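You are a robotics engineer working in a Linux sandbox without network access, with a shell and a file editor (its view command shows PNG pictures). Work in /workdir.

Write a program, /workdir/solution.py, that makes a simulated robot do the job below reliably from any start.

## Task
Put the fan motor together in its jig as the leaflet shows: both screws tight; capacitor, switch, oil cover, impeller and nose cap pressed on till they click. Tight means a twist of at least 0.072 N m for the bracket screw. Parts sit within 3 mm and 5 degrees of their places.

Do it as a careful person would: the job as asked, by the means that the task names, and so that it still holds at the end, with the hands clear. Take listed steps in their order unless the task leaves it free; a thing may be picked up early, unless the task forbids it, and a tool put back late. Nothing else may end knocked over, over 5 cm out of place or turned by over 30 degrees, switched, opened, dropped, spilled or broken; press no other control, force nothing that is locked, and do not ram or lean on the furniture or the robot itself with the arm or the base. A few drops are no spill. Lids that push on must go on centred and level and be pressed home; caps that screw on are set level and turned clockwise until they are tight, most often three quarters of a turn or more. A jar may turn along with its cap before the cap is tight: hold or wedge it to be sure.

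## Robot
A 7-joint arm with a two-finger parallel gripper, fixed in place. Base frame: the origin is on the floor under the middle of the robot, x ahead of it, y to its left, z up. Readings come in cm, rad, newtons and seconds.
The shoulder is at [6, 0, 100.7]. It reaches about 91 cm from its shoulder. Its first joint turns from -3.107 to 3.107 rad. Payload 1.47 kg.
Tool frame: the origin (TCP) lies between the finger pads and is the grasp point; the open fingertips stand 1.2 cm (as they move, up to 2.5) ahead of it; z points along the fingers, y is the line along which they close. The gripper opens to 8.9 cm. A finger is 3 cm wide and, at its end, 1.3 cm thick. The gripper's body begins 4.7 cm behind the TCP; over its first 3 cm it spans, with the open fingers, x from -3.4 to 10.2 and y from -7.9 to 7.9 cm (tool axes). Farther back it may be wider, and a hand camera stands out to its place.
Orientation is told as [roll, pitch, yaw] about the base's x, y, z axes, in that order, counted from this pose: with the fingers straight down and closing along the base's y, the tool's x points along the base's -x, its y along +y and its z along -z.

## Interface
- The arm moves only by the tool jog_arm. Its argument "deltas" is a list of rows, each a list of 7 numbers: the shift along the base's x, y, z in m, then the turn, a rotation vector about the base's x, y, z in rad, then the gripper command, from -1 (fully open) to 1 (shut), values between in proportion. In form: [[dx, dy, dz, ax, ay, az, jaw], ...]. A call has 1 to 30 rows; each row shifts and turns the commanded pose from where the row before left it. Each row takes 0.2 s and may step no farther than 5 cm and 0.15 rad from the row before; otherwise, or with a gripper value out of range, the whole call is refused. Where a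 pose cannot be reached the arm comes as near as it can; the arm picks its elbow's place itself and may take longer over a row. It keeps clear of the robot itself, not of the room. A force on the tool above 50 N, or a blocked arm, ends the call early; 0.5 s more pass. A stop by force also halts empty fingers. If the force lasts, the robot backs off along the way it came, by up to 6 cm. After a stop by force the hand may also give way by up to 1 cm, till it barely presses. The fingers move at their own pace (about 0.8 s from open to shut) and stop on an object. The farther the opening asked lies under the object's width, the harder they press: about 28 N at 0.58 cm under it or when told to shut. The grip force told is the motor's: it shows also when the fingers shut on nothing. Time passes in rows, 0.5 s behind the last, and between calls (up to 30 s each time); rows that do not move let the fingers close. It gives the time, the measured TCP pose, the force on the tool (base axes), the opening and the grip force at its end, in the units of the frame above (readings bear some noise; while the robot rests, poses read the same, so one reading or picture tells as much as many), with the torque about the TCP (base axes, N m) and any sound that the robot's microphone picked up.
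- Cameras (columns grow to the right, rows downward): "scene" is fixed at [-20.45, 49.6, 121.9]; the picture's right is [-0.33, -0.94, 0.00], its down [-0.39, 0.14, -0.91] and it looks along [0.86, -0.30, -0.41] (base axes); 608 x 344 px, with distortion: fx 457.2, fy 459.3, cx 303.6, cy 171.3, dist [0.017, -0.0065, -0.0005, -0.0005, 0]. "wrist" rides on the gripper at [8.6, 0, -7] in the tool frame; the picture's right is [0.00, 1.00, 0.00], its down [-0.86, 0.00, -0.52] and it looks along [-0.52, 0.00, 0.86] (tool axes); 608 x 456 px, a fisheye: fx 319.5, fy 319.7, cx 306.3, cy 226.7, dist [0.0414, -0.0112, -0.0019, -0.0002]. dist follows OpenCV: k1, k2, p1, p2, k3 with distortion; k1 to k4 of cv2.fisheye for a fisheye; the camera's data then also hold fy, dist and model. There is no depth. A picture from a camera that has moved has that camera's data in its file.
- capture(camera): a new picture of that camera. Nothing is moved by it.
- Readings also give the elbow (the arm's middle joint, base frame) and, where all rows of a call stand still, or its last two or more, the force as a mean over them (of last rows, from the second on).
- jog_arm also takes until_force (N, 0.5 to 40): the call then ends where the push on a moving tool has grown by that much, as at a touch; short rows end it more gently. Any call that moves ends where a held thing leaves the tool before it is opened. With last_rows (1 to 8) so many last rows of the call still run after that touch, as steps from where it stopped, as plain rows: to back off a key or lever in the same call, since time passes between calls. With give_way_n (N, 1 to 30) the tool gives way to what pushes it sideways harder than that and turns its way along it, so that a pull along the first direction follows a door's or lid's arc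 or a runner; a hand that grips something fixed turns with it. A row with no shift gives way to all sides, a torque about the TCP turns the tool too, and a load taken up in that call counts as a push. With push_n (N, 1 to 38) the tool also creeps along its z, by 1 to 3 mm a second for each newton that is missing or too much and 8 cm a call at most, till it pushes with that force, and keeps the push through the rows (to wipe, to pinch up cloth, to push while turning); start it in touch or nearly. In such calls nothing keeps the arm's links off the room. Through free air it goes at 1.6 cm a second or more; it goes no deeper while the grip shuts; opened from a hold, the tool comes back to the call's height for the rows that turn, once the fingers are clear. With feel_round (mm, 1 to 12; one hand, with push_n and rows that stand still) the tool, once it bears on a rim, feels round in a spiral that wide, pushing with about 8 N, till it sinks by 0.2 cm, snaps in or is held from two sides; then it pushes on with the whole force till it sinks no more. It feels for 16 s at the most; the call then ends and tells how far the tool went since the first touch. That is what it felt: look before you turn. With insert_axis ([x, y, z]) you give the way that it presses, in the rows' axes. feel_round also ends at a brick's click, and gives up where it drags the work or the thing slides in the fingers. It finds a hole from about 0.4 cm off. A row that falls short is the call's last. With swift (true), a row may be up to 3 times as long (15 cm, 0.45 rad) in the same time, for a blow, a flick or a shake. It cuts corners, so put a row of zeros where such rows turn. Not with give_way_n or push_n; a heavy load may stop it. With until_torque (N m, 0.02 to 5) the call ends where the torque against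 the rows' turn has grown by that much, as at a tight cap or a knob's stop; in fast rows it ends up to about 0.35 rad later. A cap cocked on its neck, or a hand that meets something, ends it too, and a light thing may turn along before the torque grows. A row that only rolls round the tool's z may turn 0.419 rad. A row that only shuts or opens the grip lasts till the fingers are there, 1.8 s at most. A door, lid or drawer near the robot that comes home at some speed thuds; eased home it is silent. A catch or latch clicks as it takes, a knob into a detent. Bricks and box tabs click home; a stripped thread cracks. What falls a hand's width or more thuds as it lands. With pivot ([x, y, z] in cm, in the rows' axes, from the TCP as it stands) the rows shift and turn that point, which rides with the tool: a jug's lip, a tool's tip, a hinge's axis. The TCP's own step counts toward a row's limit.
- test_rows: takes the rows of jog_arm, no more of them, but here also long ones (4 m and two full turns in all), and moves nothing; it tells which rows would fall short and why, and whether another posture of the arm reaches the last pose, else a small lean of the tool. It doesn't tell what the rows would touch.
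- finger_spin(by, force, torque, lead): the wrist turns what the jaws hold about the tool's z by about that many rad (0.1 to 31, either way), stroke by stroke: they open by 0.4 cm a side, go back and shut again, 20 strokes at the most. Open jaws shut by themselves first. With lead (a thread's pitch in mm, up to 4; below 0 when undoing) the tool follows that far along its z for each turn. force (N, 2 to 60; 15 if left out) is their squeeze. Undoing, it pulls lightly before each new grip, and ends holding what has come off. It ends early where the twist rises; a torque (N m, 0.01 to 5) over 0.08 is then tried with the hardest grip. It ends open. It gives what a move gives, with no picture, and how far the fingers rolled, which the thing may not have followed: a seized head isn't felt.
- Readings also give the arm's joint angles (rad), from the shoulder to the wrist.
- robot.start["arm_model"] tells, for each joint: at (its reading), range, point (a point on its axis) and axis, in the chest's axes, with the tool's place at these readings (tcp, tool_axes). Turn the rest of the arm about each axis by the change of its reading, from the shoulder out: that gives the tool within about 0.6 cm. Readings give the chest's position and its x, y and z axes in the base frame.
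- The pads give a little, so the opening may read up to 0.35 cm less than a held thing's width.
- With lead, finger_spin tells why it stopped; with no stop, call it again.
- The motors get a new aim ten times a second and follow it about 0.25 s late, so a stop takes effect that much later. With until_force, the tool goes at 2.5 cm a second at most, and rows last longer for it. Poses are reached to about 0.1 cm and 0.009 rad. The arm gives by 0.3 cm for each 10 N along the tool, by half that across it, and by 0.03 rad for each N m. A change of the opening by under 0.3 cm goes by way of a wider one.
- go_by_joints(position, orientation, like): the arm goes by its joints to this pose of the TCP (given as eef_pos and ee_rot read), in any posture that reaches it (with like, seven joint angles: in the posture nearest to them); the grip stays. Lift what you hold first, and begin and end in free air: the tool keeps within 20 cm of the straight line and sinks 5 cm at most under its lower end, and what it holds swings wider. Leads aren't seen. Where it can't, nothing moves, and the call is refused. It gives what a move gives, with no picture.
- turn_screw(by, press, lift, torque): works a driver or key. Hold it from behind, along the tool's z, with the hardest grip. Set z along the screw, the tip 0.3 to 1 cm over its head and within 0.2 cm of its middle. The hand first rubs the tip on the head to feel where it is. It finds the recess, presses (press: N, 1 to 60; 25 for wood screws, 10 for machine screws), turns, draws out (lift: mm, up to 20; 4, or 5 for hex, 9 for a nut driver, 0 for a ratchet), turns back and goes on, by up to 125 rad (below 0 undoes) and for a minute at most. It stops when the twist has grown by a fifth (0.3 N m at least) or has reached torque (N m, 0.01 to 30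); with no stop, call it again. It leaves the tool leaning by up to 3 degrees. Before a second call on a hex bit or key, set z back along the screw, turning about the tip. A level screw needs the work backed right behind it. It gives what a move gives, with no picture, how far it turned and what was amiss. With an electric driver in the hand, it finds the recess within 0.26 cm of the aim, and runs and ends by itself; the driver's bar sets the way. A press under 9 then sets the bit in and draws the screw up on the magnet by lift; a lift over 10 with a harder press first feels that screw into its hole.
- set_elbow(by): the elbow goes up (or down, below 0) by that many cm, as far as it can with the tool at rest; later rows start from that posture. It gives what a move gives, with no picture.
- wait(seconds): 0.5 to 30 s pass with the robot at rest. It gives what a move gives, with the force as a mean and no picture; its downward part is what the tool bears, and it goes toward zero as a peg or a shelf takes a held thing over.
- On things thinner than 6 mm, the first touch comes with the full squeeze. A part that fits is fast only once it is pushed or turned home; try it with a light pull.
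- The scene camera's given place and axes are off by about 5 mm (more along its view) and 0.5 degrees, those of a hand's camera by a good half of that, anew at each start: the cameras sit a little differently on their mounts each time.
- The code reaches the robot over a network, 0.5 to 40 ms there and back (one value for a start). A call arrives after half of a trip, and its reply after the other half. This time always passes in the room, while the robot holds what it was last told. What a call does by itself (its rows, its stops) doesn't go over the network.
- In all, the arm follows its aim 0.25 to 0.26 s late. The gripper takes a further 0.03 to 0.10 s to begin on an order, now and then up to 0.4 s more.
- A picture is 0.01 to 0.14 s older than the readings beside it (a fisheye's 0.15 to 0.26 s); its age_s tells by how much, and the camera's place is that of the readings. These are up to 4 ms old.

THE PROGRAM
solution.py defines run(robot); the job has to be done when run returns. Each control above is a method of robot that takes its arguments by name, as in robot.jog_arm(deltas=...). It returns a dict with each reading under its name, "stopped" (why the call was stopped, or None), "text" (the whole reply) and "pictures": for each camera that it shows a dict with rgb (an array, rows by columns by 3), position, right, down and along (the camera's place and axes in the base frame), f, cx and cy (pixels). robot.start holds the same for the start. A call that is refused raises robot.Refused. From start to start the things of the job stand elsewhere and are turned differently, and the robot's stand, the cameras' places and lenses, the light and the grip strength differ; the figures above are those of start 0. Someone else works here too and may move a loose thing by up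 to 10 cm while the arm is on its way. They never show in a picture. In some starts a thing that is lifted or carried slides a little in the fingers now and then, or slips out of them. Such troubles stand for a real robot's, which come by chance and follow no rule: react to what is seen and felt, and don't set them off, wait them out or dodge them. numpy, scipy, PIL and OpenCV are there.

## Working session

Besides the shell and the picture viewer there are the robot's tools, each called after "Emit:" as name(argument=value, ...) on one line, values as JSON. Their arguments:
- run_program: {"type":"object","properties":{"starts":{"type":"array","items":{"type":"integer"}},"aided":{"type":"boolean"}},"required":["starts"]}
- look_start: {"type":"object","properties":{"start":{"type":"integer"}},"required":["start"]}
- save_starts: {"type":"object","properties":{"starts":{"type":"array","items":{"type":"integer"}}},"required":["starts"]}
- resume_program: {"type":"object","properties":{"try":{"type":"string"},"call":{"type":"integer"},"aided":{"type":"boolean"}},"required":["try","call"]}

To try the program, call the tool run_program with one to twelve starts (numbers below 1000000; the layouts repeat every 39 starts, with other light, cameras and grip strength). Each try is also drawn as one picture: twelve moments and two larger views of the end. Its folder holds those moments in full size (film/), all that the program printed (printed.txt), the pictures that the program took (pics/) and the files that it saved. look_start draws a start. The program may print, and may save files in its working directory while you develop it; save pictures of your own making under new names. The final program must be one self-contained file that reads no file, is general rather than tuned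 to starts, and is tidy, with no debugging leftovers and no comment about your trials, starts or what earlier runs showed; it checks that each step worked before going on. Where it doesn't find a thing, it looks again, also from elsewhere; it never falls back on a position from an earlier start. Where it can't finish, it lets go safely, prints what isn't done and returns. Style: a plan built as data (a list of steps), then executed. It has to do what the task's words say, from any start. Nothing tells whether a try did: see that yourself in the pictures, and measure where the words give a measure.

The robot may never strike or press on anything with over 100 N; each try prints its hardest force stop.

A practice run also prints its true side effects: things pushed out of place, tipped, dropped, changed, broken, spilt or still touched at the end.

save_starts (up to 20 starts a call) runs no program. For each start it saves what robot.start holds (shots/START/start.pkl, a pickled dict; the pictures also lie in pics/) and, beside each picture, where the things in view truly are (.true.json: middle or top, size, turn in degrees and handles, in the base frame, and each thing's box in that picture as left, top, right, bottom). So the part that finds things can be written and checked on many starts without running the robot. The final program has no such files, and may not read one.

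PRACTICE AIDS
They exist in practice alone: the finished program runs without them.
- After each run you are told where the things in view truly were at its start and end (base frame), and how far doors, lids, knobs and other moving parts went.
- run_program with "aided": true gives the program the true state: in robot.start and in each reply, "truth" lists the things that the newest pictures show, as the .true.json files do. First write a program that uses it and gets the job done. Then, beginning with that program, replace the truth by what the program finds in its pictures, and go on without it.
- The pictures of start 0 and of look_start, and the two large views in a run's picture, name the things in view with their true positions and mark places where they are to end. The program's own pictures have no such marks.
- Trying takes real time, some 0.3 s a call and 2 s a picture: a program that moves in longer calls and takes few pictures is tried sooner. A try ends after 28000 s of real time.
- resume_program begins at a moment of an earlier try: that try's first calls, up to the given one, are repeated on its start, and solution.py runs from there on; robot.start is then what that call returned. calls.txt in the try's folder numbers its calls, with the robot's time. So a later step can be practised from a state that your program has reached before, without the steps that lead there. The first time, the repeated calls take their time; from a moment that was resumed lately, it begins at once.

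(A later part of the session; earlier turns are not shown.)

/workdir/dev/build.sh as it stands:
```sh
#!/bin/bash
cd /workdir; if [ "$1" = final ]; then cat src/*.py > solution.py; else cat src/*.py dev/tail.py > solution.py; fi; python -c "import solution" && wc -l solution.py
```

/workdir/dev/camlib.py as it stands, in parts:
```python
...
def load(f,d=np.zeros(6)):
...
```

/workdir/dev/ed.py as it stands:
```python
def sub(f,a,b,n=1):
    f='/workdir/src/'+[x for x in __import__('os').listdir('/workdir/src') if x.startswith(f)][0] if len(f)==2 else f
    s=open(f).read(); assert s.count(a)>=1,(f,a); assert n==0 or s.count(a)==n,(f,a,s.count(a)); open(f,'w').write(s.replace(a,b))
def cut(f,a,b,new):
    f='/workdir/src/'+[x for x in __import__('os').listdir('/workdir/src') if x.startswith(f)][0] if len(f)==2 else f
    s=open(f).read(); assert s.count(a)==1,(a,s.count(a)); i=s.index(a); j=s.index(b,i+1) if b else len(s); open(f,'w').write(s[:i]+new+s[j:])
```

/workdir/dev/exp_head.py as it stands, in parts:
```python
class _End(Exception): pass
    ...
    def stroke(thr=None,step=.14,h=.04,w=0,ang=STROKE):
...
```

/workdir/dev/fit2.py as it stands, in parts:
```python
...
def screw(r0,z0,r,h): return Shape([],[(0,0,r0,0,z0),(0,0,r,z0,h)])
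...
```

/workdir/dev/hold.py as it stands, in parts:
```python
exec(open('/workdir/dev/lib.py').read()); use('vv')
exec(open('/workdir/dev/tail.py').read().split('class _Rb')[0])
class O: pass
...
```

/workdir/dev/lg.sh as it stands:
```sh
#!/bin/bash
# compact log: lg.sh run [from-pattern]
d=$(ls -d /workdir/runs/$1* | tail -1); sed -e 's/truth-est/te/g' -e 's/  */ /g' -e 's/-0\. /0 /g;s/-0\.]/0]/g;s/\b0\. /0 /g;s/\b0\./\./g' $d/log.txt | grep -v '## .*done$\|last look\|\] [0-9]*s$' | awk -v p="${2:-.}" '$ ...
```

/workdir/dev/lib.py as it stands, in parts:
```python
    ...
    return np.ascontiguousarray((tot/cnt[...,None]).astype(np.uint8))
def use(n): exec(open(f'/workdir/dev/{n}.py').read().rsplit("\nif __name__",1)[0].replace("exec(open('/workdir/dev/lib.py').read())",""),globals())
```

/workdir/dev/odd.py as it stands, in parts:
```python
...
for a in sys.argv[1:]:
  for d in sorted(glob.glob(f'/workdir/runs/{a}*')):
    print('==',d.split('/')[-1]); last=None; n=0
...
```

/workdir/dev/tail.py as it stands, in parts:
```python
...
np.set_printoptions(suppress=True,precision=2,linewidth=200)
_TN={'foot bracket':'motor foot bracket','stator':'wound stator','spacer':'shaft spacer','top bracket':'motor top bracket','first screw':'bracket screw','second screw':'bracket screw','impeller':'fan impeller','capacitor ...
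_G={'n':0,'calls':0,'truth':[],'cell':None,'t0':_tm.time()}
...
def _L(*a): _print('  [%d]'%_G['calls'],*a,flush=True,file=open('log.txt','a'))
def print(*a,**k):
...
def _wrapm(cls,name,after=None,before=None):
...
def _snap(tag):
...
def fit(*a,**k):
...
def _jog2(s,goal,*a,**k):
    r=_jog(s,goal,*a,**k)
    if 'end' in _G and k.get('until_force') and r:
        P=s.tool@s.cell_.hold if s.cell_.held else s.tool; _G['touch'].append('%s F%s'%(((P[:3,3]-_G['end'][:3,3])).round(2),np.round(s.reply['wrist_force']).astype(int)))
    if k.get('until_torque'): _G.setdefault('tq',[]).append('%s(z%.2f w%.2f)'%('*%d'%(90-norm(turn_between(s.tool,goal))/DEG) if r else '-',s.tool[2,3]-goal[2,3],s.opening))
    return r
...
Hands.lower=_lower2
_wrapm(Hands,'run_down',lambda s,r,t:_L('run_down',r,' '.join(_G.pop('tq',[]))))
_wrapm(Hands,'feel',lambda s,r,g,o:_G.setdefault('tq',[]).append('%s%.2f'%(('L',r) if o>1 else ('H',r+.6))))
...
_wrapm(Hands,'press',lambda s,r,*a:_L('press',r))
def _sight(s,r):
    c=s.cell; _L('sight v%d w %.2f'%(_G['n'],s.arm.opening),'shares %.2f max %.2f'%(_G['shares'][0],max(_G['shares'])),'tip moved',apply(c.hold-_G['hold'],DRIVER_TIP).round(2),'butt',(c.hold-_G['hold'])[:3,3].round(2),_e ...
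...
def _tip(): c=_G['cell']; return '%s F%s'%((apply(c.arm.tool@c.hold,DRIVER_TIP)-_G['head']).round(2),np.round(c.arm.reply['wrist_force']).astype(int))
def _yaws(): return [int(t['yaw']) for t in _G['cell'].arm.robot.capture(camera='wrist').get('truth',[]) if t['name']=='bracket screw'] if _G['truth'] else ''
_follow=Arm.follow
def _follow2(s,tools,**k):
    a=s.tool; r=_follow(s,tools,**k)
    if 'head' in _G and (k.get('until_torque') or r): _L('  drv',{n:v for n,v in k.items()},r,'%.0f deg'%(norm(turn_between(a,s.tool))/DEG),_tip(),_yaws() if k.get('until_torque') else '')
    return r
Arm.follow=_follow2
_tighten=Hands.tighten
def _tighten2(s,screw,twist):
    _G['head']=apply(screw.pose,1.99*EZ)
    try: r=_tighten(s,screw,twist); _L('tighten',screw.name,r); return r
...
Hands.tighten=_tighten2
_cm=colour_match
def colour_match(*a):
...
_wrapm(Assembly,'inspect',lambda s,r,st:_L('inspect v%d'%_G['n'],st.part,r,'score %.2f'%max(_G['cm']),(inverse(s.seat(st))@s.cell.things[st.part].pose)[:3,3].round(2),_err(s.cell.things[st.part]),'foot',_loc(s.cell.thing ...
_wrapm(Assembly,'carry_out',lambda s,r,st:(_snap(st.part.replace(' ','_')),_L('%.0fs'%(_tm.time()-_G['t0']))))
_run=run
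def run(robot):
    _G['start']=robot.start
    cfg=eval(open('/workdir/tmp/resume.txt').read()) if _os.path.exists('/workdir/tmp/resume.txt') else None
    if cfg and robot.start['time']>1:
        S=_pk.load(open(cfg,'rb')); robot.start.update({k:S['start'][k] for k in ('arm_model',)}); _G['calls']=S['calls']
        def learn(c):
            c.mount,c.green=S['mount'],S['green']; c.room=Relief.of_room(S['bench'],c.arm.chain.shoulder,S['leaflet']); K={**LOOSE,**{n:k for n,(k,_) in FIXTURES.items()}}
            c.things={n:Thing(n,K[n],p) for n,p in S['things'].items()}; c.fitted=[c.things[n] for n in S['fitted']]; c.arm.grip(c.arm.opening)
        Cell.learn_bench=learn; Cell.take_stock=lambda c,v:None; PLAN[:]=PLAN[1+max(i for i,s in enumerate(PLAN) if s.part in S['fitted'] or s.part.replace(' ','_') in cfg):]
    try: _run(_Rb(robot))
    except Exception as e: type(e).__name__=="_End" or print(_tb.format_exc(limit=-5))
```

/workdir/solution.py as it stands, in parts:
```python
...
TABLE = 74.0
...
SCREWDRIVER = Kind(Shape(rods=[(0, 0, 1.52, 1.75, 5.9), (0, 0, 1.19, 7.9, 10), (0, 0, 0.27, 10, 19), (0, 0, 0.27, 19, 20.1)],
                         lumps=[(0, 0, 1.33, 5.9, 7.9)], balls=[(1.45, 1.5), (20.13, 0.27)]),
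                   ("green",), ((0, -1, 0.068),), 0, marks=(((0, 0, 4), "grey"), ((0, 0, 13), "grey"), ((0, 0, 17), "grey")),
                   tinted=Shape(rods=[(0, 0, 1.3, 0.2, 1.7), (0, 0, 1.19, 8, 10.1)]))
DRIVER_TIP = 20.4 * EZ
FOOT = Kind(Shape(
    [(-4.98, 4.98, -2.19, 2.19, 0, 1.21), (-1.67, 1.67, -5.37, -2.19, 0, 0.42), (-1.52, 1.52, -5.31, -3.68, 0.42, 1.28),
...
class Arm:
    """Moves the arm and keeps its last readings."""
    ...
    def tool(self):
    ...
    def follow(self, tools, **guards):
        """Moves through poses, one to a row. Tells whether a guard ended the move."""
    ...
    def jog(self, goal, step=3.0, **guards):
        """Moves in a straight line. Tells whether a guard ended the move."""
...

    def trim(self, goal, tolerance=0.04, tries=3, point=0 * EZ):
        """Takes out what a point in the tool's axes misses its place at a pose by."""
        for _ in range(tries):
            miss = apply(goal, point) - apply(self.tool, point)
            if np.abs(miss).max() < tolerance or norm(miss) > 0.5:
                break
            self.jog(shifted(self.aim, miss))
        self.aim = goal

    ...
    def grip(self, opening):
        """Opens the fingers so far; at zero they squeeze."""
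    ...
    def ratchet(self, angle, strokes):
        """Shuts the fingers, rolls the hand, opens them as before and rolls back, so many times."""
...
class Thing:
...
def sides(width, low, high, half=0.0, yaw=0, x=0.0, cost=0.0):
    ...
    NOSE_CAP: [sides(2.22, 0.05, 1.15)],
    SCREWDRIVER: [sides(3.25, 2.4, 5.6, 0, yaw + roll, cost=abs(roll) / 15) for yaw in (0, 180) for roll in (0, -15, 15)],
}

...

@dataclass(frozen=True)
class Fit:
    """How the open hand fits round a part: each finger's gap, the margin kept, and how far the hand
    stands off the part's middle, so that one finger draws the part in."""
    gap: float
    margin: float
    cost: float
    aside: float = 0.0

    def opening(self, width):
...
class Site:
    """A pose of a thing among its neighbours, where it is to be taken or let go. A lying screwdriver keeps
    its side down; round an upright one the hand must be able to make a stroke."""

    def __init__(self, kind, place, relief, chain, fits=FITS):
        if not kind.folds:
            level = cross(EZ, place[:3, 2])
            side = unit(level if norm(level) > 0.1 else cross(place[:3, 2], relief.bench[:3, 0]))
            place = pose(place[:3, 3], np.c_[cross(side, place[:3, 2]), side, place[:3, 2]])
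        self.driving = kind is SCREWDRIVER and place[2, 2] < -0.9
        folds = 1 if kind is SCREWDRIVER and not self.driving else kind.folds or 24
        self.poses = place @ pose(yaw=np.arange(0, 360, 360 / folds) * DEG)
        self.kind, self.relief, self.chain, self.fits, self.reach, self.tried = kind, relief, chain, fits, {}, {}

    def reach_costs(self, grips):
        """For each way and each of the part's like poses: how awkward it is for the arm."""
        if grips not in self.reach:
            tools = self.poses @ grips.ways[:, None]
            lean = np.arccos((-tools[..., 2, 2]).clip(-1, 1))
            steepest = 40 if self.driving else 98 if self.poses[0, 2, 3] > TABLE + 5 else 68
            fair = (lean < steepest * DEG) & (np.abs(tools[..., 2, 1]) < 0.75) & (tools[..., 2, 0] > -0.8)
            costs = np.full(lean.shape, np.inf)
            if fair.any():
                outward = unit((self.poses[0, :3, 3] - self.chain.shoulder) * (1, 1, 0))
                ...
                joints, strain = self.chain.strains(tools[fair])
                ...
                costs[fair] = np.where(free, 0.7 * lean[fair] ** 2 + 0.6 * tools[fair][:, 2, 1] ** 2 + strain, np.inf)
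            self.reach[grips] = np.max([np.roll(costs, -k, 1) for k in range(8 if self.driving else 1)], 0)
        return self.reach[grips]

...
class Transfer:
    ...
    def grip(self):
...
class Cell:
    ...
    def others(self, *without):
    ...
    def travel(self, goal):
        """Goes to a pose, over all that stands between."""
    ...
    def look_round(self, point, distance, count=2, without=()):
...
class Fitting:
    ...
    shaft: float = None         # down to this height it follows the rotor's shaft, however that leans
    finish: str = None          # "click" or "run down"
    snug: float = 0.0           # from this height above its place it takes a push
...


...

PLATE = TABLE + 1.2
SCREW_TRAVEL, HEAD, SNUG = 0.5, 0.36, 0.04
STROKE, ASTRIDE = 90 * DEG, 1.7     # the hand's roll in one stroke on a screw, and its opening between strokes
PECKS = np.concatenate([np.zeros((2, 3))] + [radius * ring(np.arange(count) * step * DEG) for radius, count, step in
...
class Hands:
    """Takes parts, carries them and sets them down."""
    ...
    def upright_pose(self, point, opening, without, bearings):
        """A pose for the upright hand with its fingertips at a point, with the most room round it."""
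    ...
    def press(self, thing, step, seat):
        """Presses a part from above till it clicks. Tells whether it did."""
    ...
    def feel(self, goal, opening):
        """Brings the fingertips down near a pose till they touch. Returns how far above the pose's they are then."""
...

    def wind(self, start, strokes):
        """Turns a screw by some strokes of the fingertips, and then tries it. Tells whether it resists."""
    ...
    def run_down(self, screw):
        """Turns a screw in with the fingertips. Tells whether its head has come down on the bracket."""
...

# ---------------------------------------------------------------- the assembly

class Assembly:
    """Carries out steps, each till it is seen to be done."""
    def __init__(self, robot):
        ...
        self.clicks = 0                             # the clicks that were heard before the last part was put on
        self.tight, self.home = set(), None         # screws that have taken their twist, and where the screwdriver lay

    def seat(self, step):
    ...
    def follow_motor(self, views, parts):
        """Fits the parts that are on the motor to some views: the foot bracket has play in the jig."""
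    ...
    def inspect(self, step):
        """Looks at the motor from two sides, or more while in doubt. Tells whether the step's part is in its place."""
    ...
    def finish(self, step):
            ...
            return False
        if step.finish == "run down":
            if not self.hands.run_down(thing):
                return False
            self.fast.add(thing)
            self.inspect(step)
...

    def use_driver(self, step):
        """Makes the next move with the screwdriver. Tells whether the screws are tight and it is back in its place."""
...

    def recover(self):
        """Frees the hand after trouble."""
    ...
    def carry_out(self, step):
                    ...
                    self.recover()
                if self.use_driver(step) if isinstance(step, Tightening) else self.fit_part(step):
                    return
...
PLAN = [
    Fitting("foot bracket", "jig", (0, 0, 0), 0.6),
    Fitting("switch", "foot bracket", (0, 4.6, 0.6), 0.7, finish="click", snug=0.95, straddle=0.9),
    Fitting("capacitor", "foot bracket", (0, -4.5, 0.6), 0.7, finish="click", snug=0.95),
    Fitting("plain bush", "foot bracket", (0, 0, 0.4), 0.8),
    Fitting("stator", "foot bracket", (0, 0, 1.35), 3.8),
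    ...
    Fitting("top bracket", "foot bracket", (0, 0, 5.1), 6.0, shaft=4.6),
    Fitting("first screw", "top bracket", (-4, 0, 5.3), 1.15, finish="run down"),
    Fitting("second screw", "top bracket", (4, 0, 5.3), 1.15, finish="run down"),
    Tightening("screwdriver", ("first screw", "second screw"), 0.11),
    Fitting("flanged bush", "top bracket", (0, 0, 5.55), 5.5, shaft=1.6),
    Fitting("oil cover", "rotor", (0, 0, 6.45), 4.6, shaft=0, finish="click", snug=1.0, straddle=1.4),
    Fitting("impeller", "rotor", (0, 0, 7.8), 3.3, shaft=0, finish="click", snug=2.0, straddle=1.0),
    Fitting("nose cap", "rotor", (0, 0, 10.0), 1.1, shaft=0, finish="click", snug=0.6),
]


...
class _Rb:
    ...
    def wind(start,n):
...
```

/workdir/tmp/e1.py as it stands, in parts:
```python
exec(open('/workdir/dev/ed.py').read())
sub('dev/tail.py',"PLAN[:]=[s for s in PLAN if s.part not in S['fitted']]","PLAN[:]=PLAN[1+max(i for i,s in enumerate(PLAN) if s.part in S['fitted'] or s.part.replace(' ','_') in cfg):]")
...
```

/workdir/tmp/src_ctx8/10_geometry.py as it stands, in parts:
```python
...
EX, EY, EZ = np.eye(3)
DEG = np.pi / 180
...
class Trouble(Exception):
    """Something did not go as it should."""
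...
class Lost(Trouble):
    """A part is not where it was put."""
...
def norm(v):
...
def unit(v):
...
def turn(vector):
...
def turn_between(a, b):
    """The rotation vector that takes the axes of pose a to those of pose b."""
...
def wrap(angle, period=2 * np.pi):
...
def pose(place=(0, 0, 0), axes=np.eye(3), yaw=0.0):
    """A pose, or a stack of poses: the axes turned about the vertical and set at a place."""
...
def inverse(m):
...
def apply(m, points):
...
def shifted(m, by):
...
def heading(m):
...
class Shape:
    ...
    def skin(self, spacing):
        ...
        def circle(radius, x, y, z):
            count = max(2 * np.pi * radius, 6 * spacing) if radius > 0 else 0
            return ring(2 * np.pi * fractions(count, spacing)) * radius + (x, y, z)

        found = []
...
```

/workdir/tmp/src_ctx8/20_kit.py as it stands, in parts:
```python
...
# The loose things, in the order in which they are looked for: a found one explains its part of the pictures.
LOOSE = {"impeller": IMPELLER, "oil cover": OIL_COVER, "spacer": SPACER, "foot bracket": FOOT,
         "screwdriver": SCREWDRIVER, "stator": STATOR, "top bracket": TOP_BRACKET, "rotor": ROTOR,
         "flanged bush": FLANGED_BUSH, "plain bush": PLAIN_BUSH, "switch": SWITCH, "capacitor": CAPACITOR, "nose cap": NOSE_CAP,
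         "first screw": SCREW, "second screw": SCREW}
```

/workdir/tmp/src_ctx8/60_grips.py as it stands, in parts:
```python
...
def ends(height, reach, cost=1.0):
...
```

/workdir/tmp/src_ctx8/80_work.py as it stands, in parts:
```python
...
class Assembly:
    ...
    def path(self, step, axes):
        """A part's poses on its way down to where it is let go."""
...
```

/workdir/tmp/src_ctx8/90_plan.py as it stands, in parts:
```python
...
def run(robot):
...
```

```bash
cd /workdir; cat > dev/ends.py <<'E'
# ends.py run... : offsets of the parts from their places in the jig's axes, from the last aided pictures
exec(open('/workdir/dev/lib.py').read())
PL={'motor foot bracket':(0,0,78.0),'speed switch':(0,4.6,77.3),'run capacitor':(0,-4.5,77.4),'wound stator':(0,0,78.3),'rotor':(0,0,81.0),'shaft spacer':(0,0,80.1),'motor top bracket':(0,0,80.9),'bracket screw':(4,0,81.0),'oil cover':(0,0,82.2),'nose cap':(0,0,86.3),'fan impeller':(0,0,84.1),'plain bush':(0,0,76.4),'flanged bush':(0,0,81.6)}
for a in sys.argv[1:]:
  for d in sorted(glob.glob(f'/workdir/runs/{a}*')):
    fs=sorted(glob.glob(d+'/v*.pkl'))
    if not fs or not os.path.exists(d+'/state_nose_cap.pkl'): continue
    S=pickle.load(open(d+'/state_nose_cap.pkl','rb')); B=S['bench']; T=pickle.load(open(fs[-1],'rb'))['truth']; out=[]
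    for t in T:
        if t['name'] in PL:
            p=apply(inverse(B),np.array(t['centre'])); q=np.array(PL[t['name']],float); p[2]+=74
            if 'screw' in t['name']: q[0]*=np.sign(p[0])
            y=wrap(t['yaw']*DEG-heading(B),np.pi)/DEG
            out.append('%s %s t%d%s'%(t['name'].split()[-1][:4] if 'foot' not in t['name'] else 'foot',str((p-q).round(2)).replace('0.','.').replace('  ',' '),t['tilt'],' y%.0f'%y if any(k in t['name'] for k in ('foot','top','imp','swi','capa')) else ''))
    print(d.split('/')[-1],' | '.join(out))
E
python dev/ends.py 035 036 037 038 039 042 043; python - <<'E'
import json,glob
f=sorted(glob.glob('/workdir/shots/0/pics/*wrist*.true.json')+glob.glob('/workdir/shots/0/pics/*scene*.true.json'))
print(f); d=json.load(open(f[0])); print(str(d)[:2500])
E
```

```text
035_start5 foot [ .04 .16 -. ] t0 y-1 | bush [ .04 .02 -. ] t0 | stat [ .04 .02 -. ] t0 | roto [ .11 -.05 -. ] t0 | brac [ .11 .09 -. ] t0 y0 | bush [ .18 .02 -. ] t0 | capa [-.03 .07 .1 ] t0 y-1 | scre [ .01 .09 -. ] t0 | swit [.11 .02 .1 ] t0 y-1 | cove [ .11 .09 -. ] t0 | impe [.89 .02 . ] t0 y1 | cap [ .11 -.05 -. ] t0
039_start42 foot [-.03 .22 . ] t0 y-0 | bush [-.1  .15 . ] t0 | stat [-.1  .15 . ] t0 | roto [-.1  .15 . ] t0 | spac [-.1  .15 . ] t0 | brac [-.1  .15 . ] t0 y-0 | bush [-.1  .15 . ] t0 | capa [-.1  .12 -. ] t0 y-0 | scre [-.06 .15 . ] t0 | swit [-.1  .07 . ] t0 y-0 | cove [-.1  .15 . ] t0 | impe [.68 .08 . ] t0 y-0 | cap [-.1  .15 . ] t0
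039_start47 foot [ .07 .18 -. ] t0 y0 | bush [ .07 .04 -. ] t0 | stat [-.  .11 -. ] t0 | roto [ .14 -.03 -. ] t0 | spac [ .14 -.03 -. ] t0 | brac [ .14 -.03 -. ] t0 y0 | bush [ .14 -.03 -. ] t0 | capa [.07 .02 . ] t0 y0 | scre [ .04 .11 -. ] t0 | swit [ .14 .04 -. ] t0 y0 | cove [ .14 -.03 -. ] t0 | impe [.92 .04 . ] t0 y0 | cap [ .14 -.03 -. ] t0
039_start57 foot [-.03 .25 . ] t0 y-0 | bush [-.03 .11 . ] t0 | stat [-.03 .11 . ] t0 | roto [-.03 .11 . ] t0 | spac [-.1  .04 . ] t0 | brac [-.03 .11 . ] t0 y-0 | bush [-.03 .11 . ] t0 | capa [-.1  .16 . ] t0 y-0 | scre [.01 .11 . ] t0 | swit [ .05 .11 -. ] t0 y-0 | cove [-.03 .11 . ] t0 | impe [ .68 .11 -. ] t0 y-0 | cap [-.03 .11 . ] t0
042_start45 foot [.12 .26 . ] t0 y0 | bush [.12 .12 . ] t0 | stat [.12 .12 . ] t0 | roto [.12 .12 . ] t0 | spac [.19 .05 . ] t0 | brac [.12 .12 . ] t0 y1 | bush [.12 .12 . ] t0 | capa [.12 .1 . ] t0 y0 | scre [ .16 .12 -. ] t0 | scre [.08 .12 . ] t0 | swit [ .19 .12 -. ] t0 y0 | cove [.19 .19 . ] t0 | impe [.97 .12 . ] t0 y-1 | cap [.12 .12 . ] t0
042_start79 foot [.04 .22 . ] t0 y0 | bush [.12 .15 . ] t0 | stat [.12 .15 . ] t0 | roto [.04 .22 . ] t0 | spac [.04 .22 . ] t0 | brac [.04 .22 . ] t0 y0 | bush [.04 .22 . ] t0 | capa [ .12 .13 -. ] t0 y0 | scre [.08 .08 . ] t0 | scre [.08 .15 . ] t0 | swit [.11 .08 .2 ] t0 y0 | cove [.04 .22 . ] t0 | impe [.82 .15 . ] t0 y0 | cap [.04 .22 . ] t0
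043_start41 foot [.07 .19 . ] t0 y-1 | bush [.07 .05 . ] t0 | stat [.07 .05 . ] t0 | roto [.07 .05 . ] t0 | spac [.07 .05 . ] t0 | brac [.07 .05 . ] t0 y0 | bush [.07 .05 . ] t0 | capa [ .  .1 -. ] t0 y-1 | scre [.04 .12 . ] t0 | swit [.  .05 .1 ] t5 y-1 | cove [.07 .05 . ] t0 | impe [ .85 -.02 . ] t0 y-1 | cap [.07 .05 . ] t0
043_start42 foot [.11 .08 . ] t0 y-0 | bush [ .11 -.07 . ] t0 | stat [ .11 -.07 . ] t0 | roto [ .25 -.07 . ] t0 | spac [.18 .  . ] t0 | brac [.18 .  . ] t0 y-1 | bush [.18 .  . ] t0 | capa [ .18 -.02 -. ] t0 y-0 | scre [ .15 -.06 . ] t0 | swit [ .19 -.07 . ] t0 y-0 | cove [.18 .  . ] t0 | impe [ .96 -.07 . ] t0 y-1 | cap [ .25 -.07 . ] t0
043_start55 foot [ .07 .25 -. ] t0 y-0 | bush [ .06 .11 -. ] t0 | stat [ .06 .11 -. ] t0 | roto [ .06 .11 -. ] t0 | spac [ .06 .11 -. ] t0 | brac [ .06 .11 -. ] t0 y-0 | bush [ .06 .11 -. ] t0 | capa [.06 .08 . ] t0 y-0 | scre [.02 .1 . ] t0 | scre [ .11 .11 -. ] t0 | swit [-.  .1 .1] t1 y-0 | cove [ .06 .11 -. ] t0 | impe [.84 .18 . ] t0 y7 | cap [ .06 .11 -. ] t0
043_start7 foot [.11 .12 . ] t0 y-1 | bush [.04 .05 . ] t0 | stat [ .11 -.02 . ] t0 | roto [.11 .12 . ] t0 | spac [.04 .05 . ] t0 | brac [.11 .12 . ] t0 y-1 | bush [.11 .12 . ] t0 | capa [ .04 .02 -. ] t0 y-1 | scre [ .08 .05 -. ] t0 | scre [ .07 -.02 . ] t0 | swit [ .17 -.03 . ] t0 y-1 | cove [.11 .12 . ] t0 | impe [.88 .05 . ] t0 y-2 | cap [.11 .12 . ] t0
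['/workdir/shots/0/pics/000_scene.true.json', '/workdir/shots/0/pics/000_wrist.true.json']
{'time_s': 0.0, 'things': [{'name': 'motor foot bracket', 'centre': [36.8, 39.0, 76.8], 'size': [10.0, 11.0, 5.6], 'yaw': 69.0, 'tilt': 0, 'foot_top_z': [74.0, 79.6], 'box': [215, 266, 283, 322]}, {'name': 'plain bush', 'centre': [71.5, 30.7, 74.8], 'size': [1.8, 1.8, 1.6], 'yaw': 148.0, 'tilt': 0, 'foot_top_z': [74.0, 75.6], 'box': [247, 187, 255, 196]}, {'name': 'wound stator', 'centre': [54.4, 48.2, 75.8], 'size': [9.9, 5.6, 3.6], 'yaw': -59.0, 'tilt': 0, 'foot_top_z': [74.0, 77.6], 'box': [153, 224, 202, 259]}, {'name': 'rotor', 'centre': [67.9, 14.3, 79.3], 'size': [2.7, 2.7, 10.6], 'yaw': 82.0, 'tilt': 0, 'foot_top_z': [74.0, 84.6], 'box': [317, 147, 329, 191]}, {'name': 'shaft spacer', 'centre': [55.0, 16.5, 74.5], 'size': [1.6, 1.6, 1.0], 'yaw': -55.0, 'tilt': 0, 'foot_top_z': [74.0, 75.0], 'box': [332, 212, 340, 220]}, {'name': 'motor top bracket', 'centre': [43.6, 52.4, 74.6], 'size': [10.0, 3.0, 1.3], 'yaw': -123.0, 'tilt': 0, 'foot_top_z': [74.0, 75.3], 'box': [126, 274, 192, 299]}, {'name': 'flanged bush', 'centre': [67.1, 7.8, 74.8], 'size': [2.5, 2.5, 1.7], 'yaw': 20.0, 'tilt': 0, 'foot_top_z': [74.0, 75.7], 'box': [345, 179, 356, 189]}, {'name': 'run capacitor', 'centre': [59.5, 14.5, 74.7], 'size': [3.4, 1.4, 3.2], 'yaw': -156.0, 'tilt': 90, 'foot_top_z': [74.0, 75.4], 'box': [326, 197, 345, 212]}, {'name': 'bracket screw', 'centre': [60.5, 33.8, 75.0], 'size': [0.9, 0.9, 2.0], 'yaw': -50.0, 'tilt': 0, 'foot_top_z': [74.0, 76.0], 'box': [246, 211, 250, 220]}, {'name': 'bracket screw', 'centre': [48.9, 35.5, 75.0], 'size': [0.9, 0.9, 2.0], 'yaw': 104.0, 'tilt': 0, 'foot_top_z': [74.0, 76.0], 'box': [251, 241, 255, 253]}, {'name': 'speed switch', 'centre': [76.2, 12.5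, 74.7], 'size': [2.0, 1.5, 3.2], 'yaw': 69.0, 'tilt': 90, 'foot_top_z': [74.0, 75.5], 'box': [313, 168, 321, 176]}, {'name': 'oil cover', 'centre': [74.7, 8.9, 74.6], 'size': [3.2, 3.2, 1.2], 'yaw': -50.0, 'tilt': 0, 'foot_top_z': [74.0, 75.2], 'box': [327, 168, 340, 178]}, {'name': 'fan impeller', 'centre': [66.3, 40.5, 75.1], 'size': [11.6, 12.3, 2.2], 'yaw': -45.0, 'tilt': 0, 'foot_top_z': [74.0, 76.2], 'box': [177, 196, 234, 229]}, {'name': 'nose cap', 'centre': [84.6, 17.7, 75.0], 'size': [2.2, 2.2, 2.1], 'yaw': 117.0, 'tilt': 0, 'foot_top_z': [74.0, 76.1], 'box': [283, 158, 292, 165]}]}
```

```bash
cd /workdir; for r in 043_start41 042_start79 043_start55; do W=250 dev/lg.sh $r 'examine switch' | awk '/capacitor: done|pick plain/{exit} {print}' | grep -v 'examine [^s]' | sed -n '1,200p' | awk '/examine switch/{f=1} /pick capac/{exit} f' | tail -9; echo; done; cat > tmp/t1.py <<'E'
exec(open('/workdir/dev/lib.py').read())
for r in ('043_start41','042_start79','043_start55','035_start5'):
    last=None
    for f in sorted(glob.glob(f'/workdir/runs/{r}/v*.pkl')):
        D=pickle.load(open(f,'rb'))
        for t in D['truth']:
            if t['name']=='speed switch' and 'switch' in D['fitted']:
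                k=(t['centre'][2],t['tilt'])
                if k!=last: print(r,f[-8:-4],k,t['foot_top_z'],D['fitted'][-1]); last=k
E
python tmp/t1.py
```

```text
 [171] pick switch cost 3.5 w 1.50 tilts [60, -30] gaps .6 .0 .6 to [-.02 4.61 1.8 ] q7 [ 0 -1.]
 [182] gripped v44 look .71 fit .70 n 62 tilt 90.0 te [-.05 .06 .01] tilt 90
 [185] hold v45 w 1.47 True steady .84 slid .84 swung .81 moved [0 0 .] [0 0 .] tilt 90.0 te [ .05 .04 -.01] tilt 90
 [191] hold v46 w 1.47 True steady .69 slid .68 swung .69 moved [0 0 .] [0 0 .] tilt .0 te [ .03 .01 -.07] tilt 0
 [197] push 9 .70 -> sank .19
 [198] ['heard: snap']
 [198] push 20 .71 -> sank .40
 [198] lower 2 touches [ .07 -.11 .5 ] F[1 0 1] | [.07 .03 .31] F[ 0 -1 -1] -> -.08
 [207] inspect v48 switch True score .33 [ .05 -.03 0 ] tilt .0 te [-.08 .1 .02] tilt 5 foot [.04 .06]

 [100] hold v27 w 3.16 True steady .69 slid .69 swung .72 moved [-.02 0 0 ] [0 0 0] tilt 90.1 te [-.01 .04 .03] tilt 90
 [111] examine switch v29 True .43 [-12.98 -5.43 .75] tilt 90.0 te [-.02 .05 -.05] tilt 90
 [111] pick switch cost 1.7 w 2.00 tilts [60, -30] gaps .6 .0 .6 to [.1 4.64 1.8 ] q7 [ .2 -.1]
 [123] hold v31 w 2.00 True steady .63 slid .71 swung .64 moved [-.02 .01 -.03] [ 0 0 0] tilt 90.0 te [-.02 -.03 0 ] tilt 90
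 [129] hold v32 w 2.00 True steady .55 slid .64 swung .69 moved [ 0 .01 0 ] [0 0 0] tilt .2 te [ .02 .03 -.05] tilt 0
 [135] ['heard: snap']
 [135] push 9 .73 -> sank .35
 [135] lower 2 touches [.04 0 .53] F[0 0 0] | [ .01 -.04 .19] F[ 1 0 -1] -> .19
 [144] inspect v34 switch True score .34 [ .11 -.03 0 ] tilt .0 te [0 .09 .12] tilt 0 foot [.04 .04]

 [110] examine switch v29 True .29 [-10.44 -3.96 1.13] tilt 67.8 te [ .03 -.06 .02] tilt 66
 [110] pick switch cost 1.4 w 2.00 tilts [45, -23] gaps .6 .0 .6 to [.05 4.56 1.8 ] q7 [ 2.5 -.1]
 [121] gripped v31 look .62 fit .73 n 106 tilt 67.8 te [ .03 -.03 .02] tilt 66
 [124] hold v32 w 1.99 True steady .79 slid .77 swung .62 moved [0 0 .] [0 0 .] tilt 67.8 te [ .01 -.04 .06] tilt 66
 [129] hold v33 w 1.99 True steady .63 slid .65 swung .58 moved [0 0 .] [0 0 .] tilt .2 te [ .01 .06 -.03] tilt 2
 [135] ['heard: snap']
 [135] push 9 .75 -> sank .27
 [135] lower 2 touches [-.12 .04 .55] F[1 0 1] | [-.05 0 .27] F[ 1 1 -1] -> .27
 [144] inspect v35 switch True score .38 [-.09 -.05 0 ] tilt .0 te [.06 .04 .02] tilt 1 foot [ .06 -.06]

043_start41 v047 (77.4, 5) [75.7, 79.1] switch
042_start79 v033 (77.5, 0) [75.9, 79.0] switch
043_start55 v034 (77.4, 1) [75.8, 79.0] switch
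035_start5 v035 (77.4, 2) [75.7, 79.0] switch
035_start5 v052 (77.4, 1) [75.8, 78.9] switch
035_start5 v096 (77.4, 0) [75.8, 78.9] first screw
```

```bash
cd /workdir; python - <<'E'
exec(open('/workdir/dev/ed.py').read())
cut('80','''@dataclass(frozen=True)
class Tightening:''','''PLATE = TABLE''','''@dataclass(frozen=True)
class Aligning:
    """Turns a fitted part, by its hub, till it points along the foot bracket."""
    part: str
    hub: float                  # the hub's width
    height: float               # above this height over the part's foot the fingers have room


''')
sub('80','''SCREW_TRAVEL, HEAD, SNUG = 0.5, 0.36, 0.04
''','''SCREW_TRAVEL, HEAD, TIGHT = 0.5, 0.36, 0.08
''')
sub('80','''# "click" or "run down"''','''# "click" or "screw"''')
cut('80','''    def wind(self''','''# ---------------------------------------------------------------- the assembly''','''    def wind(self, middle, strokes):
        """Turns a screw by some strokes of the fingertips, and then tries it. Tells whether it resists as a tight one does."""
        arm, start, resists = self.arm, middle @ pose(yaw=-STROKE / 2), False
        arm.jog(shifted(middle, 0.17 * EZ))
        with suppress(Slip):
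            for count in (strokes, 0):
                arm.grip(ASTRIDE)
                arm.jog(start)
                arm.trim(start)
                arm.ratchet(STROKE, count)
            arm.grip(0)
            if arm.opening < 0.3:
                raise Lost("there is no screw between the fingertips")
            resists = arm.follow(start @ pose(yaw=np.linspace(0, STROKE, 5)[1:]), until_torque=TIGHT)
        arm.grip(ASTRIDE)
        arm.jog(shifted(arm.aim, 0.3 * EZ))
        arm.jog(shifted(middle, 1.5 * EZ))
        return resists

    def screw_in(self, screw):
        """Turns a screw in with the fingertips. Tells whether, with its head down, it has twice been felt to be tight."""
        cell, arm, bracket, tight = self.cell, self.arm, self.cell.things["top bracket"], 0
        spot = np.r_[screw.pose[:2, 3], apply(bracket.pose, 1.33 * EZ)[2]]
        middle = self.upright_pose(spot, ASTRIDE, [screw], heading(bracket.pose) + np.array([0, np.pi]))
        arm.grip(ASTRIDE + 0.6)
        cell.travel(shifted(middle, 1.5 * EZ))
        for strokes in (12, 9, 6, 3, 3, 3, 6, 6, 3, 3):
            arm.trim(arm.aim)
            level = self.feel(middle, ASTRIDE + 0.6)
            if level > 0.35:
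                raise Trouble(f"the fingers do not come down beside the {screw.name}")
            if self.wind(shifted(middle, (level + 0.03) * EZ), 3 if tight else strokes):
                tight += self.feel(shifted(middle, (level + 0.6) * EZ), 0.1) + 0.6 < HEAD + 0.12
                arm.jog(shifted(middle, 1.5 * EZ))
            if tight == 2:
                return True
        return False

    def twirl(self, thing, step, angle):
        """Turns a part about the shaft by its hub."""
        arm, opening = self.arm, step.hub + 1.2
        spot = apply(thing.pose, step.height * EZ)
        goal = self.upright_pose(spot, step.hub, [thing], np.arange(12) * 30 * DEG)
        arm.grip(opening)
        self.cell.travel(shifted(goal, 0.3 * EZ))
        arm.trim(goal)
        arm.grip(step.hub - 0.3)
        arm.jog(goal @ pose(yaw=-angle), until_torque=0.3)
        arm.grip(opening)
        arm.jog(shifted(arm.aim, 4 * EZ))


''')
sub('80','''        if step.finish == "run down":
            if not self.hands.run_down(thing):
                return False
''','''        if step.finish == "screw":
            if not self.hands.screw_in(thing):
                raise Trouble(f"the {thing.name} does not get tight")
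''')
cut('80','''    def use_driver(self''','''    def recover(self''','''    def align(self, step):
        """Looks which way a fitted part points, and turns it if need be. Tells whether it pointed the right way."""
        cell, thing = self.cell, self.cell.things[step.part]
        views, period = cell.look_round(thing.middle, 24, 2, cell.fitted), 2 * np.pi / thing.kind.folds
        self.follow_motor(views, cell.fitted)
        trials = [Thing(thing.name, thing.kind, thing.pose @ pose(yaw=yaw)) for yaw in np.arange(0, period, 6 * DEG)]
        shares = [fit([trial], views, cell.others(thing), (0.1, 0.1, 0.05, 0, 0, 0.1), (8, 6, 4, 3, 2, 1)) for trial in trials]
        if max(shares) < 0.25:
            raise Trouble(f"the {thing.name} is not to be seen in its place")
        thing.pose = trials[np.argmax(shares)].pose
        off = wrap(heading(cell.things["foot bracket"].pose) - heading(thing.pose), period)
        if abs(off) > 2.5 * DEG:
            self.hands.twirl(thing, step, off)
        return abs(off) <= 2.5 * DEG

''')
sub('80','''self.use_driver(step) if isinstance(step, Tightening) else''','''self.align(step) if isinstance(step, Aligning) else''')
sub('80','''        self.tight, self.home = set(), None         # screws that have taken their twist, and where the screwdriver lay
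''','')
sub('90','finish="run down"','finish="screw"',2)
sub('90','''    Tightening("screwdriver", ("first screw", "second screw"), 0.11),
''','')
sub('90','''finish="click", snug=0.6),
''','''finish="click", snug=0.6),
    Aligning("impeller", 3.2, 1.45),
''')
sub('20','DRIVER_TIP = 20.4 * EZ\n','')
sub('60','''    SCREWDRIVER: [sides(3.25, 2.4, 5.6, 0, yaw + roll, cost=abs(roll) / 15) for yaw in (0, 180) for roll in (0, -15, 15)],
''','')
sub('60','''    """A pose of a thing among its neighbours, where it is to be taken or let go. A lying screwdriver keeps
    its side down; round an upright one the hand must be able to make a stroke."""''','''    """A pose of a part among its neighbours, where it is to be taken or let go."""''')
sub('60','''        self.driving = kind is SCREWDRIVER and place[2, 2] < -0.9
        folds = 1 if kind is SCREWDRIVER and not self.driving else kind.folds or 24
        self.poses = place @ pose(yaw=np.arange(0, 360, 360 / folds) * DEG)''','''        self.poses = place @ pose(yaw=np.arange(0, 360, 360 / (kind.folds or 24)) * DEG)''')
sub('60','''steepest = 40 if self.driving else 98 if''','''steepest = 98 if''')
sub('60','''np.max([np.roll(costs, -k, 1) for k in range(8 if self.driving else 1)], 0)''','costs')
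sub('30','''    def trim(self, goal, tolerance=0.04, tries=3, point=0 * EZ):
        """Takes out what a point in the tool's axes misses its place at a pose by."""
        for _ in range(tries):
            miss = apply(goal, point) - apply(self.tool, point)''','''    def trim(self, goal, tolerance=0.04, tries=3):
        """Takes out what the tool misses a place by."""
        for _ in range(tries):
            miss = (goal - self.tool)[:3, 3]''')
T='/workdir/dev/tail.py'
cut(T,'def _sight(s,r):','_cm=colour_match','''def _yaws(): return [int(t['yaw']) for t in _G['cell'].arm.robot.capture(camera='wrist').get('truth',[]) if t['name']=='bracket screw'] if _G['truth'] else ''
_follow=Arm.follow
def _follow2(s,tools,**k):
    a=s.tool; r=_follow(s,tools,**k)
    if k.get('until_torque'): _G.setdefault('tq',[]).append('%s(z%.2f w%.2f F%d)%s'%('*%d'%(norm(turn_between(a,s.tool))/DEG) if r else '-',s.tool[2,3]-tools[-1][2,3],s.opening,s.reply['finger_force'],str(_yaws()).replace(' ','')))
    return r
Arm.follow=_follow2
_wrapm(Hands,'twirl',lambda s,r,t,st,a:_L('twirl %.1f'%(a/DEG),_G.pop('tq',[])))
_wrapm(Assembly,'align',lambda s,r,st:_L('align v%d'%_G['n'],r,'%.2f'%max(_G['shares'][-20:]),'yaw %.1f'%(wrap(heading(s.cell.things[st.part].pose)-heading(s.cell.bench),120*DEG)/DEG),[wrap(t['yaw']*DEG-heading(s.cell.bench),120*DEG)/DEG for t in _G['truth'] if t['name']=='fan impeller']))
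''')
cut(T,"    if k.get('until_torque'): _G.setdefault('tq',[]).append('%s(z%.2f w%.2f)'%","    return r\nArm.jog=_jog2","")
sub(T,"_wrapm(Hands,'run_down',lambda s,r,t:_L('run_down',r,","_wrapm(Hands,'screw_in',lambda s,r,t:_L('run_down',r,")
E
grep -n 'def wrap' -A4 src/10_geometry.py; dev/build.sh; cat > tmp/x1.py <<'E'
PLAN[:]=PLAN[:3]
def _tt(name):
    T=[t for t in _G['cell'].arm.robot.capture(camera='wrist').get('truth',[]) if t['name']==_TN[name]]; return [(t['centre'],t['tilt'],t['foot_top_z']) for t in T]
_po=Assembly.put_on
def _po2(A,thing,step,transfer):
    T=transfer.poses[1]@transfer.grip; ax=T[:3,1]; deg=7 if thing.name=='switch' else 10
    transfer.poses[1]=pose(transfer.poses[1][:3,3],turn(unit(ax*(1,1,0))*deg*DEG)@transfer.poses[1][:3,:3]); _L('X tilt about',inverse(A.cell.bench)[:3,:3]@ax)
    _po(A,thing,step,transfer); _L('X after put_on',_tt(thing.name))
Assembly.put_on=_po2
_fin=Assembly.finish
def _fin2(A,step):
    r=_fin(A,step); th=A.cell.things[step.part]; _L('X after finish',r,_tt(step.part))
    if r:
        p=Hands.push
        def push(s,f,d):
            x=p(s,f,d); _L('X pushed',f,_tt(step.part)); return x
        Hands.push=push; A.hands.press(th,step,A.seat(step)); Hands.push=p; A.inspect(step); _L('X after press',_tt(step.part))
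    return r
Assembly.finish=_fin2
E
cat tmp/x1.py >> solution.py; echo "'/workdir/runs/043_start41/state_foot_bracket.pkl'" > tmp/resume.txt; python -c "
import pickle; print(pickle.load(open('/workdir/runs/043_start41/state_foot_bracket.pkl','rb'))['calls'])"; sed -n 150,170p runs/043_start41/calls.txt | cut -c1-150; grep -n 'foot bracket: done' runs/043_start41/log.txt
```

```text
71:def wrap(angle, period=2 * np.pi):
72-    return (angle + period / 2) % period - period / 2
73-
74-
75-def pose(place=(0, 0, 0), axes=np.eye(3), yaw=0.0):
2268 solution.py
134
150 265.4 s wait
151 265.4 s capture
152 268.0 s jog_arm
153 269.1 s wait
154 269.1 s capture
155 270.3 s jog_arm
156 273.0 s go_by_joints
157 275.6 s go_by_joints
158 277.5 s jog_arm
159 278.5 s wait
160 278.6 s capture
161 280.5 s jog_arm
162 281.7 s jog_arm
163 282.9 s jog_arm
164 284.4 s jog_arm
165 286.3 s jog_arm
166 287.4 s go_by_joints
167 288.4 s wait
168 288.5 s capture
169 291.6 s go_by_joints
170 292.6 s wait
18:  [134] ## foot bracket: done
```

```bash
cd /workdir; python - <<'E'
exec(open('/workdir/dev/ed.py').read())
sub('/workdir/dev/tail.py',"if s.part in S['fitted'] or s.part.replace(' ','_') in cfg)","if s.part in S['fitted'] and isinstance(s,Fitting))")
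sub('/workdir/dev/tail.py',"(_snap(st.part.replace(' ','_')),","(_snap(st.part.replace(' ','_') if isinstance(st,Fitting) else 'end'),")
E
dev/build.sh; cat tmp/x1.py >> solution.py
```

```text
2268 solution.py
```

Emit:
resume_program(try="043_start41", call=134, aided=true)

```text
start 41: the program ran to its end; ended at 546 s after 203 calls; force stops 0; side effects: none; picture: runs/046_start41/film.png
truly, at the start (base frame, cm): motor foot bracket middle [30.4, 48.8, 76.8], turned -139.0 degrees; plain bush middle [51.1, 30.5, 74.8], turned -81.0 degrees; wound stator middle [23.6, 60.3, 75.8], turned 1.0 degrees; rotor middle [55.3, 44.7, 79.3], turned 96.0 degrees; shaft spacer middle [52.8, 21.6, 74.5], turned -15.0 degrees; motor top bracket middle [41.0, 67.1, 74.6], turned 1.0 degrees; flanged bush middle [60.4, 24.9, 74.8], turned -79.0 degrees; run capacitor middle [43.0, 28.9, 74.7], turned 178.0 degrees; bracket screw middle [44.8, 45.9, 76.2], turned 22.0 degrees; bracket screw middle [57.2, 25.2, 74.3], turned 77.0 degrees; speed switch middle [39.7, 53.0, 74.7], turned -180.0 degrees; oil cover middle [54.1, 26.9, 74.6], turned 125.0 degrees; fan impeller middle [49.4, 56.5, 75.1], turned -32.0 degrees; nose cap middle [66.7, 29.2, 75.0], turned 142.0 degrees
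truly, at the end (base frame, cm): motor foot bracket middle [41.9, 41.7, 78.0], turned -45.0 degrees; plain bush middle [51.1, 30.5, 74.8], turned -81.0 degrees; wound stator middle [23.6, 60.3, 75.8], turned 1.0 degrees; rotor middle [55.3, 44.7, 79.3], turned 96.0 degrees; shaft spacer middle [52.8, 21.6, 74.5], turned -15.0 degrees; motor top bracket middle [41.0, 67.1, 74.6], turned 1.0 degrees; flanged bush middle [60.4, 24.9, 74.8], turned -79.0 degrees; run capacitor middle [38.6, 38.5, 77.4], turned 135.0 degrees; bracket screw middle [48.7, 24.6, 74.3], turned -46.0 degrees; bracket screw middle [57.2, 25.2, 74.3], turned 77.0 degrees; speed switch middle [45.0, 44.9, 77.3], turned 135.0 degrees; oil cover middle [54.1, 26.9, 74.6], turned 125.0 degrees; fan impeller middle [49.4, 56.5, 75.1], turned -32.0 degrees; nose cap middle [66.7, 29.2, 75.0], turned 142.0 degrees; green cross screwdriver middle [67.3, 43.5, 75.5], turned -51.0 degrees; protection card middle [25.7, 73.3, 76.3], turned -45.0 degrees
```

```bash
cd /workdir; W=250 dev/lg.sh 046 | grep -v 'examine\|gripped'
```

```text
 [141] pick switch cost 7.4 w 3.17 tilts [68, -23] gaps .2 .0 .6 to [-13. 1.31 1. ] q7 [ 2.5 -.9]
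 [155] hold v5 w 2.07 True steady .81 slid .81 swung .74 moved [0 0 .] [0 0 0] tilt 90.0 te [ .44 .13 0 ] tilt 89
 [156] REFUSED go_by_joints it found no way there; nothing moved [ 1.44 .73 -.11 1.81 -1.47 1.06 2.47] [37.27 53. 80.52] {'position': array([31.05, 51.98, 82.78]), 'orientation': array([0 , -.4 , -.79]), 'like': array([ 1.28, .65, -.04, 1.55, -.36, 1
 [161] hold v6 w 2.07 True steady .68 slid .71 swung .66 moved [0 0 .] [0 0 0] tilt 89.9 te [-.02 -.09 -.36] tilt 78
 [172] pick switch cost 3.5 w 1.50 tilts [60, -30] gaps .6 .0 .6 to [-.02 4.61 1.8 ] q7 [ 0 -1.]
 [187] hold v11 w 1.51 True steady .85 slid .84 swung .74 moved [0 0 .] [0 0 .] tilt 90.0 te [-.04 .02 .04] tilt 90
 [187] X tilt about [0 1. .]
 [193] hold v12 w 1.47 True steady .69 slid .69 swung .52 moved [0 0 .] [0 0 .] tilt 7.1 te [-.04 .05 -.02] tilt 7
 [199] push 9 .78 -> sank .36
 [200] ['heard: snap']
 [200] push 20 .62 -> sank .36
 [200] lower 2 touches [-.03 .08 .58] F[0 1 1] | [-.09 .07 .22] F[ 0 1 -1] -> -.13
 [203] X after put_on [([45.0, 45.1, 77.3], 0, [75.7, 78.9])]
 [210] inspect v14 switch True score .35 [-.01 .02 0 ] tilt .0 te [-.04 .06 -.08] tilt 0 foot [-.01 .09]
 [211] X after finish True [([45.0, 45.1, 77.3], 0, [75.7, 78.9])]
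 [217] push 18 .30 -> sank .03
 [218] X pushed 18 [([45.0, 45.1, 77.3], 1, [75.7, 78.9])]
 [220] push 28 .30 -> sank .17
 [221] X pushed 28 [([45.1, 45.1, 77.3], 1, [75.7, 78.9])]
 [223] push 38 .30 -> sank .12
 [224] X pushed 38 [([45.1, 45.1, 77.3], 1, [75.7, 78.9])]
 [226] press False
 [233] inspect v16 switch True score .37 [.12 0 0 ] tilt .0 te [-.18 .03 -.08] tilt 0 foot [.02 .15]
 [234] X after press [([45.0, 45.0, 77.3], 0, [75.7, 78.9])]
 [240] pick capacitor cost .5 w 3.36 tilts [0, 0] gaps .6 .0 .6 to [-11.37 .54 .71] q7 [-.9 -1.8]
 [254] hold v21 w 3.37 True steady .78 slid .78 swung .80 moved [0 0 .] [0 0 0] tilt 90.0 te [-.02 .12 .01] tilt 90
 [259] hold v22 w 3.37 True steady .80 slid .80 swung .81 moved [0 0 .] [0 0 0] tilt 90.3 te [-.1 -.01 .04] tilt 90
 [270] pick capacitor cost 1.7 w 3.36 tilts [-38, 52] gaps .6 .0 .6 to [ .01 -4.35 1.8 ] q7 [-1. .]
 [285] hold v27 w 3.40 True steady .83 slid .47 swung .65 moved [0 0 .] [ 0 0 0] tilt 90.0 te [-.06 .06 -.04] tilt 90
 [285] X tilt about [ 1. 0 .]
 [290] hold v28 w 3.40 True steady .71 slid .72 swung .63 moved [0 0 .] [ 0 0 0] tilt 10.0 te [ .06 0 -.01] tilt 10
 [295] push 9 .72 -> sank .05
   (+1 pushes)
 [301] ['heard: snap']
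 [301] push 20 .69 -> sank .30
 [301] lower 4 touches [-.05 .08 .52] F[ 0 -2 1] | [-.03 .06 .49] F[0 0 0] | [-.08 -.11 .47] F[0 1 1] | [ .01 -.04 .29] F[0 0 1] -> .02
 [304] X after put_on [([38.5, 38.4, 77.4], 1, [75.8, 79.1])]
 [311] inspect v30 capacitor True score .20 [-.02 -.09 0 ] tilt .0 te [0 .02 .02] tilt 1 foot [ .13 -.04]
 [312] X after finish True [([38.5, 38.4, 77.4], 1, [75.8, 79.1])]
 [318] push 18 .30 -> sank .07
 [319] X pushed 18 [([38.5, 38.5, 77.4], 1, [75.7, 79.0])]
 [321] push 28 .30 -> sank .18
 [322] X pushed 28 [([38.6, 38.5, 77.4], 1, [75.7, 79.0])]
 [324] push 38 .30 -> sank .10
 [325] X pushed 38 [([38.6, 38.5, 77.4], 1, [75.7, 79.0])]
 [327] press False
 [334] inspect v32 capacitor True score .27 [-.05 .01 0 ] tilt .0 te [ .02 -.01 .02] tilt 0 foot [.11 .01]
 [335] X after press [([38.6, 38.5, 77.4], 0, [75.7, 79.0])]
```

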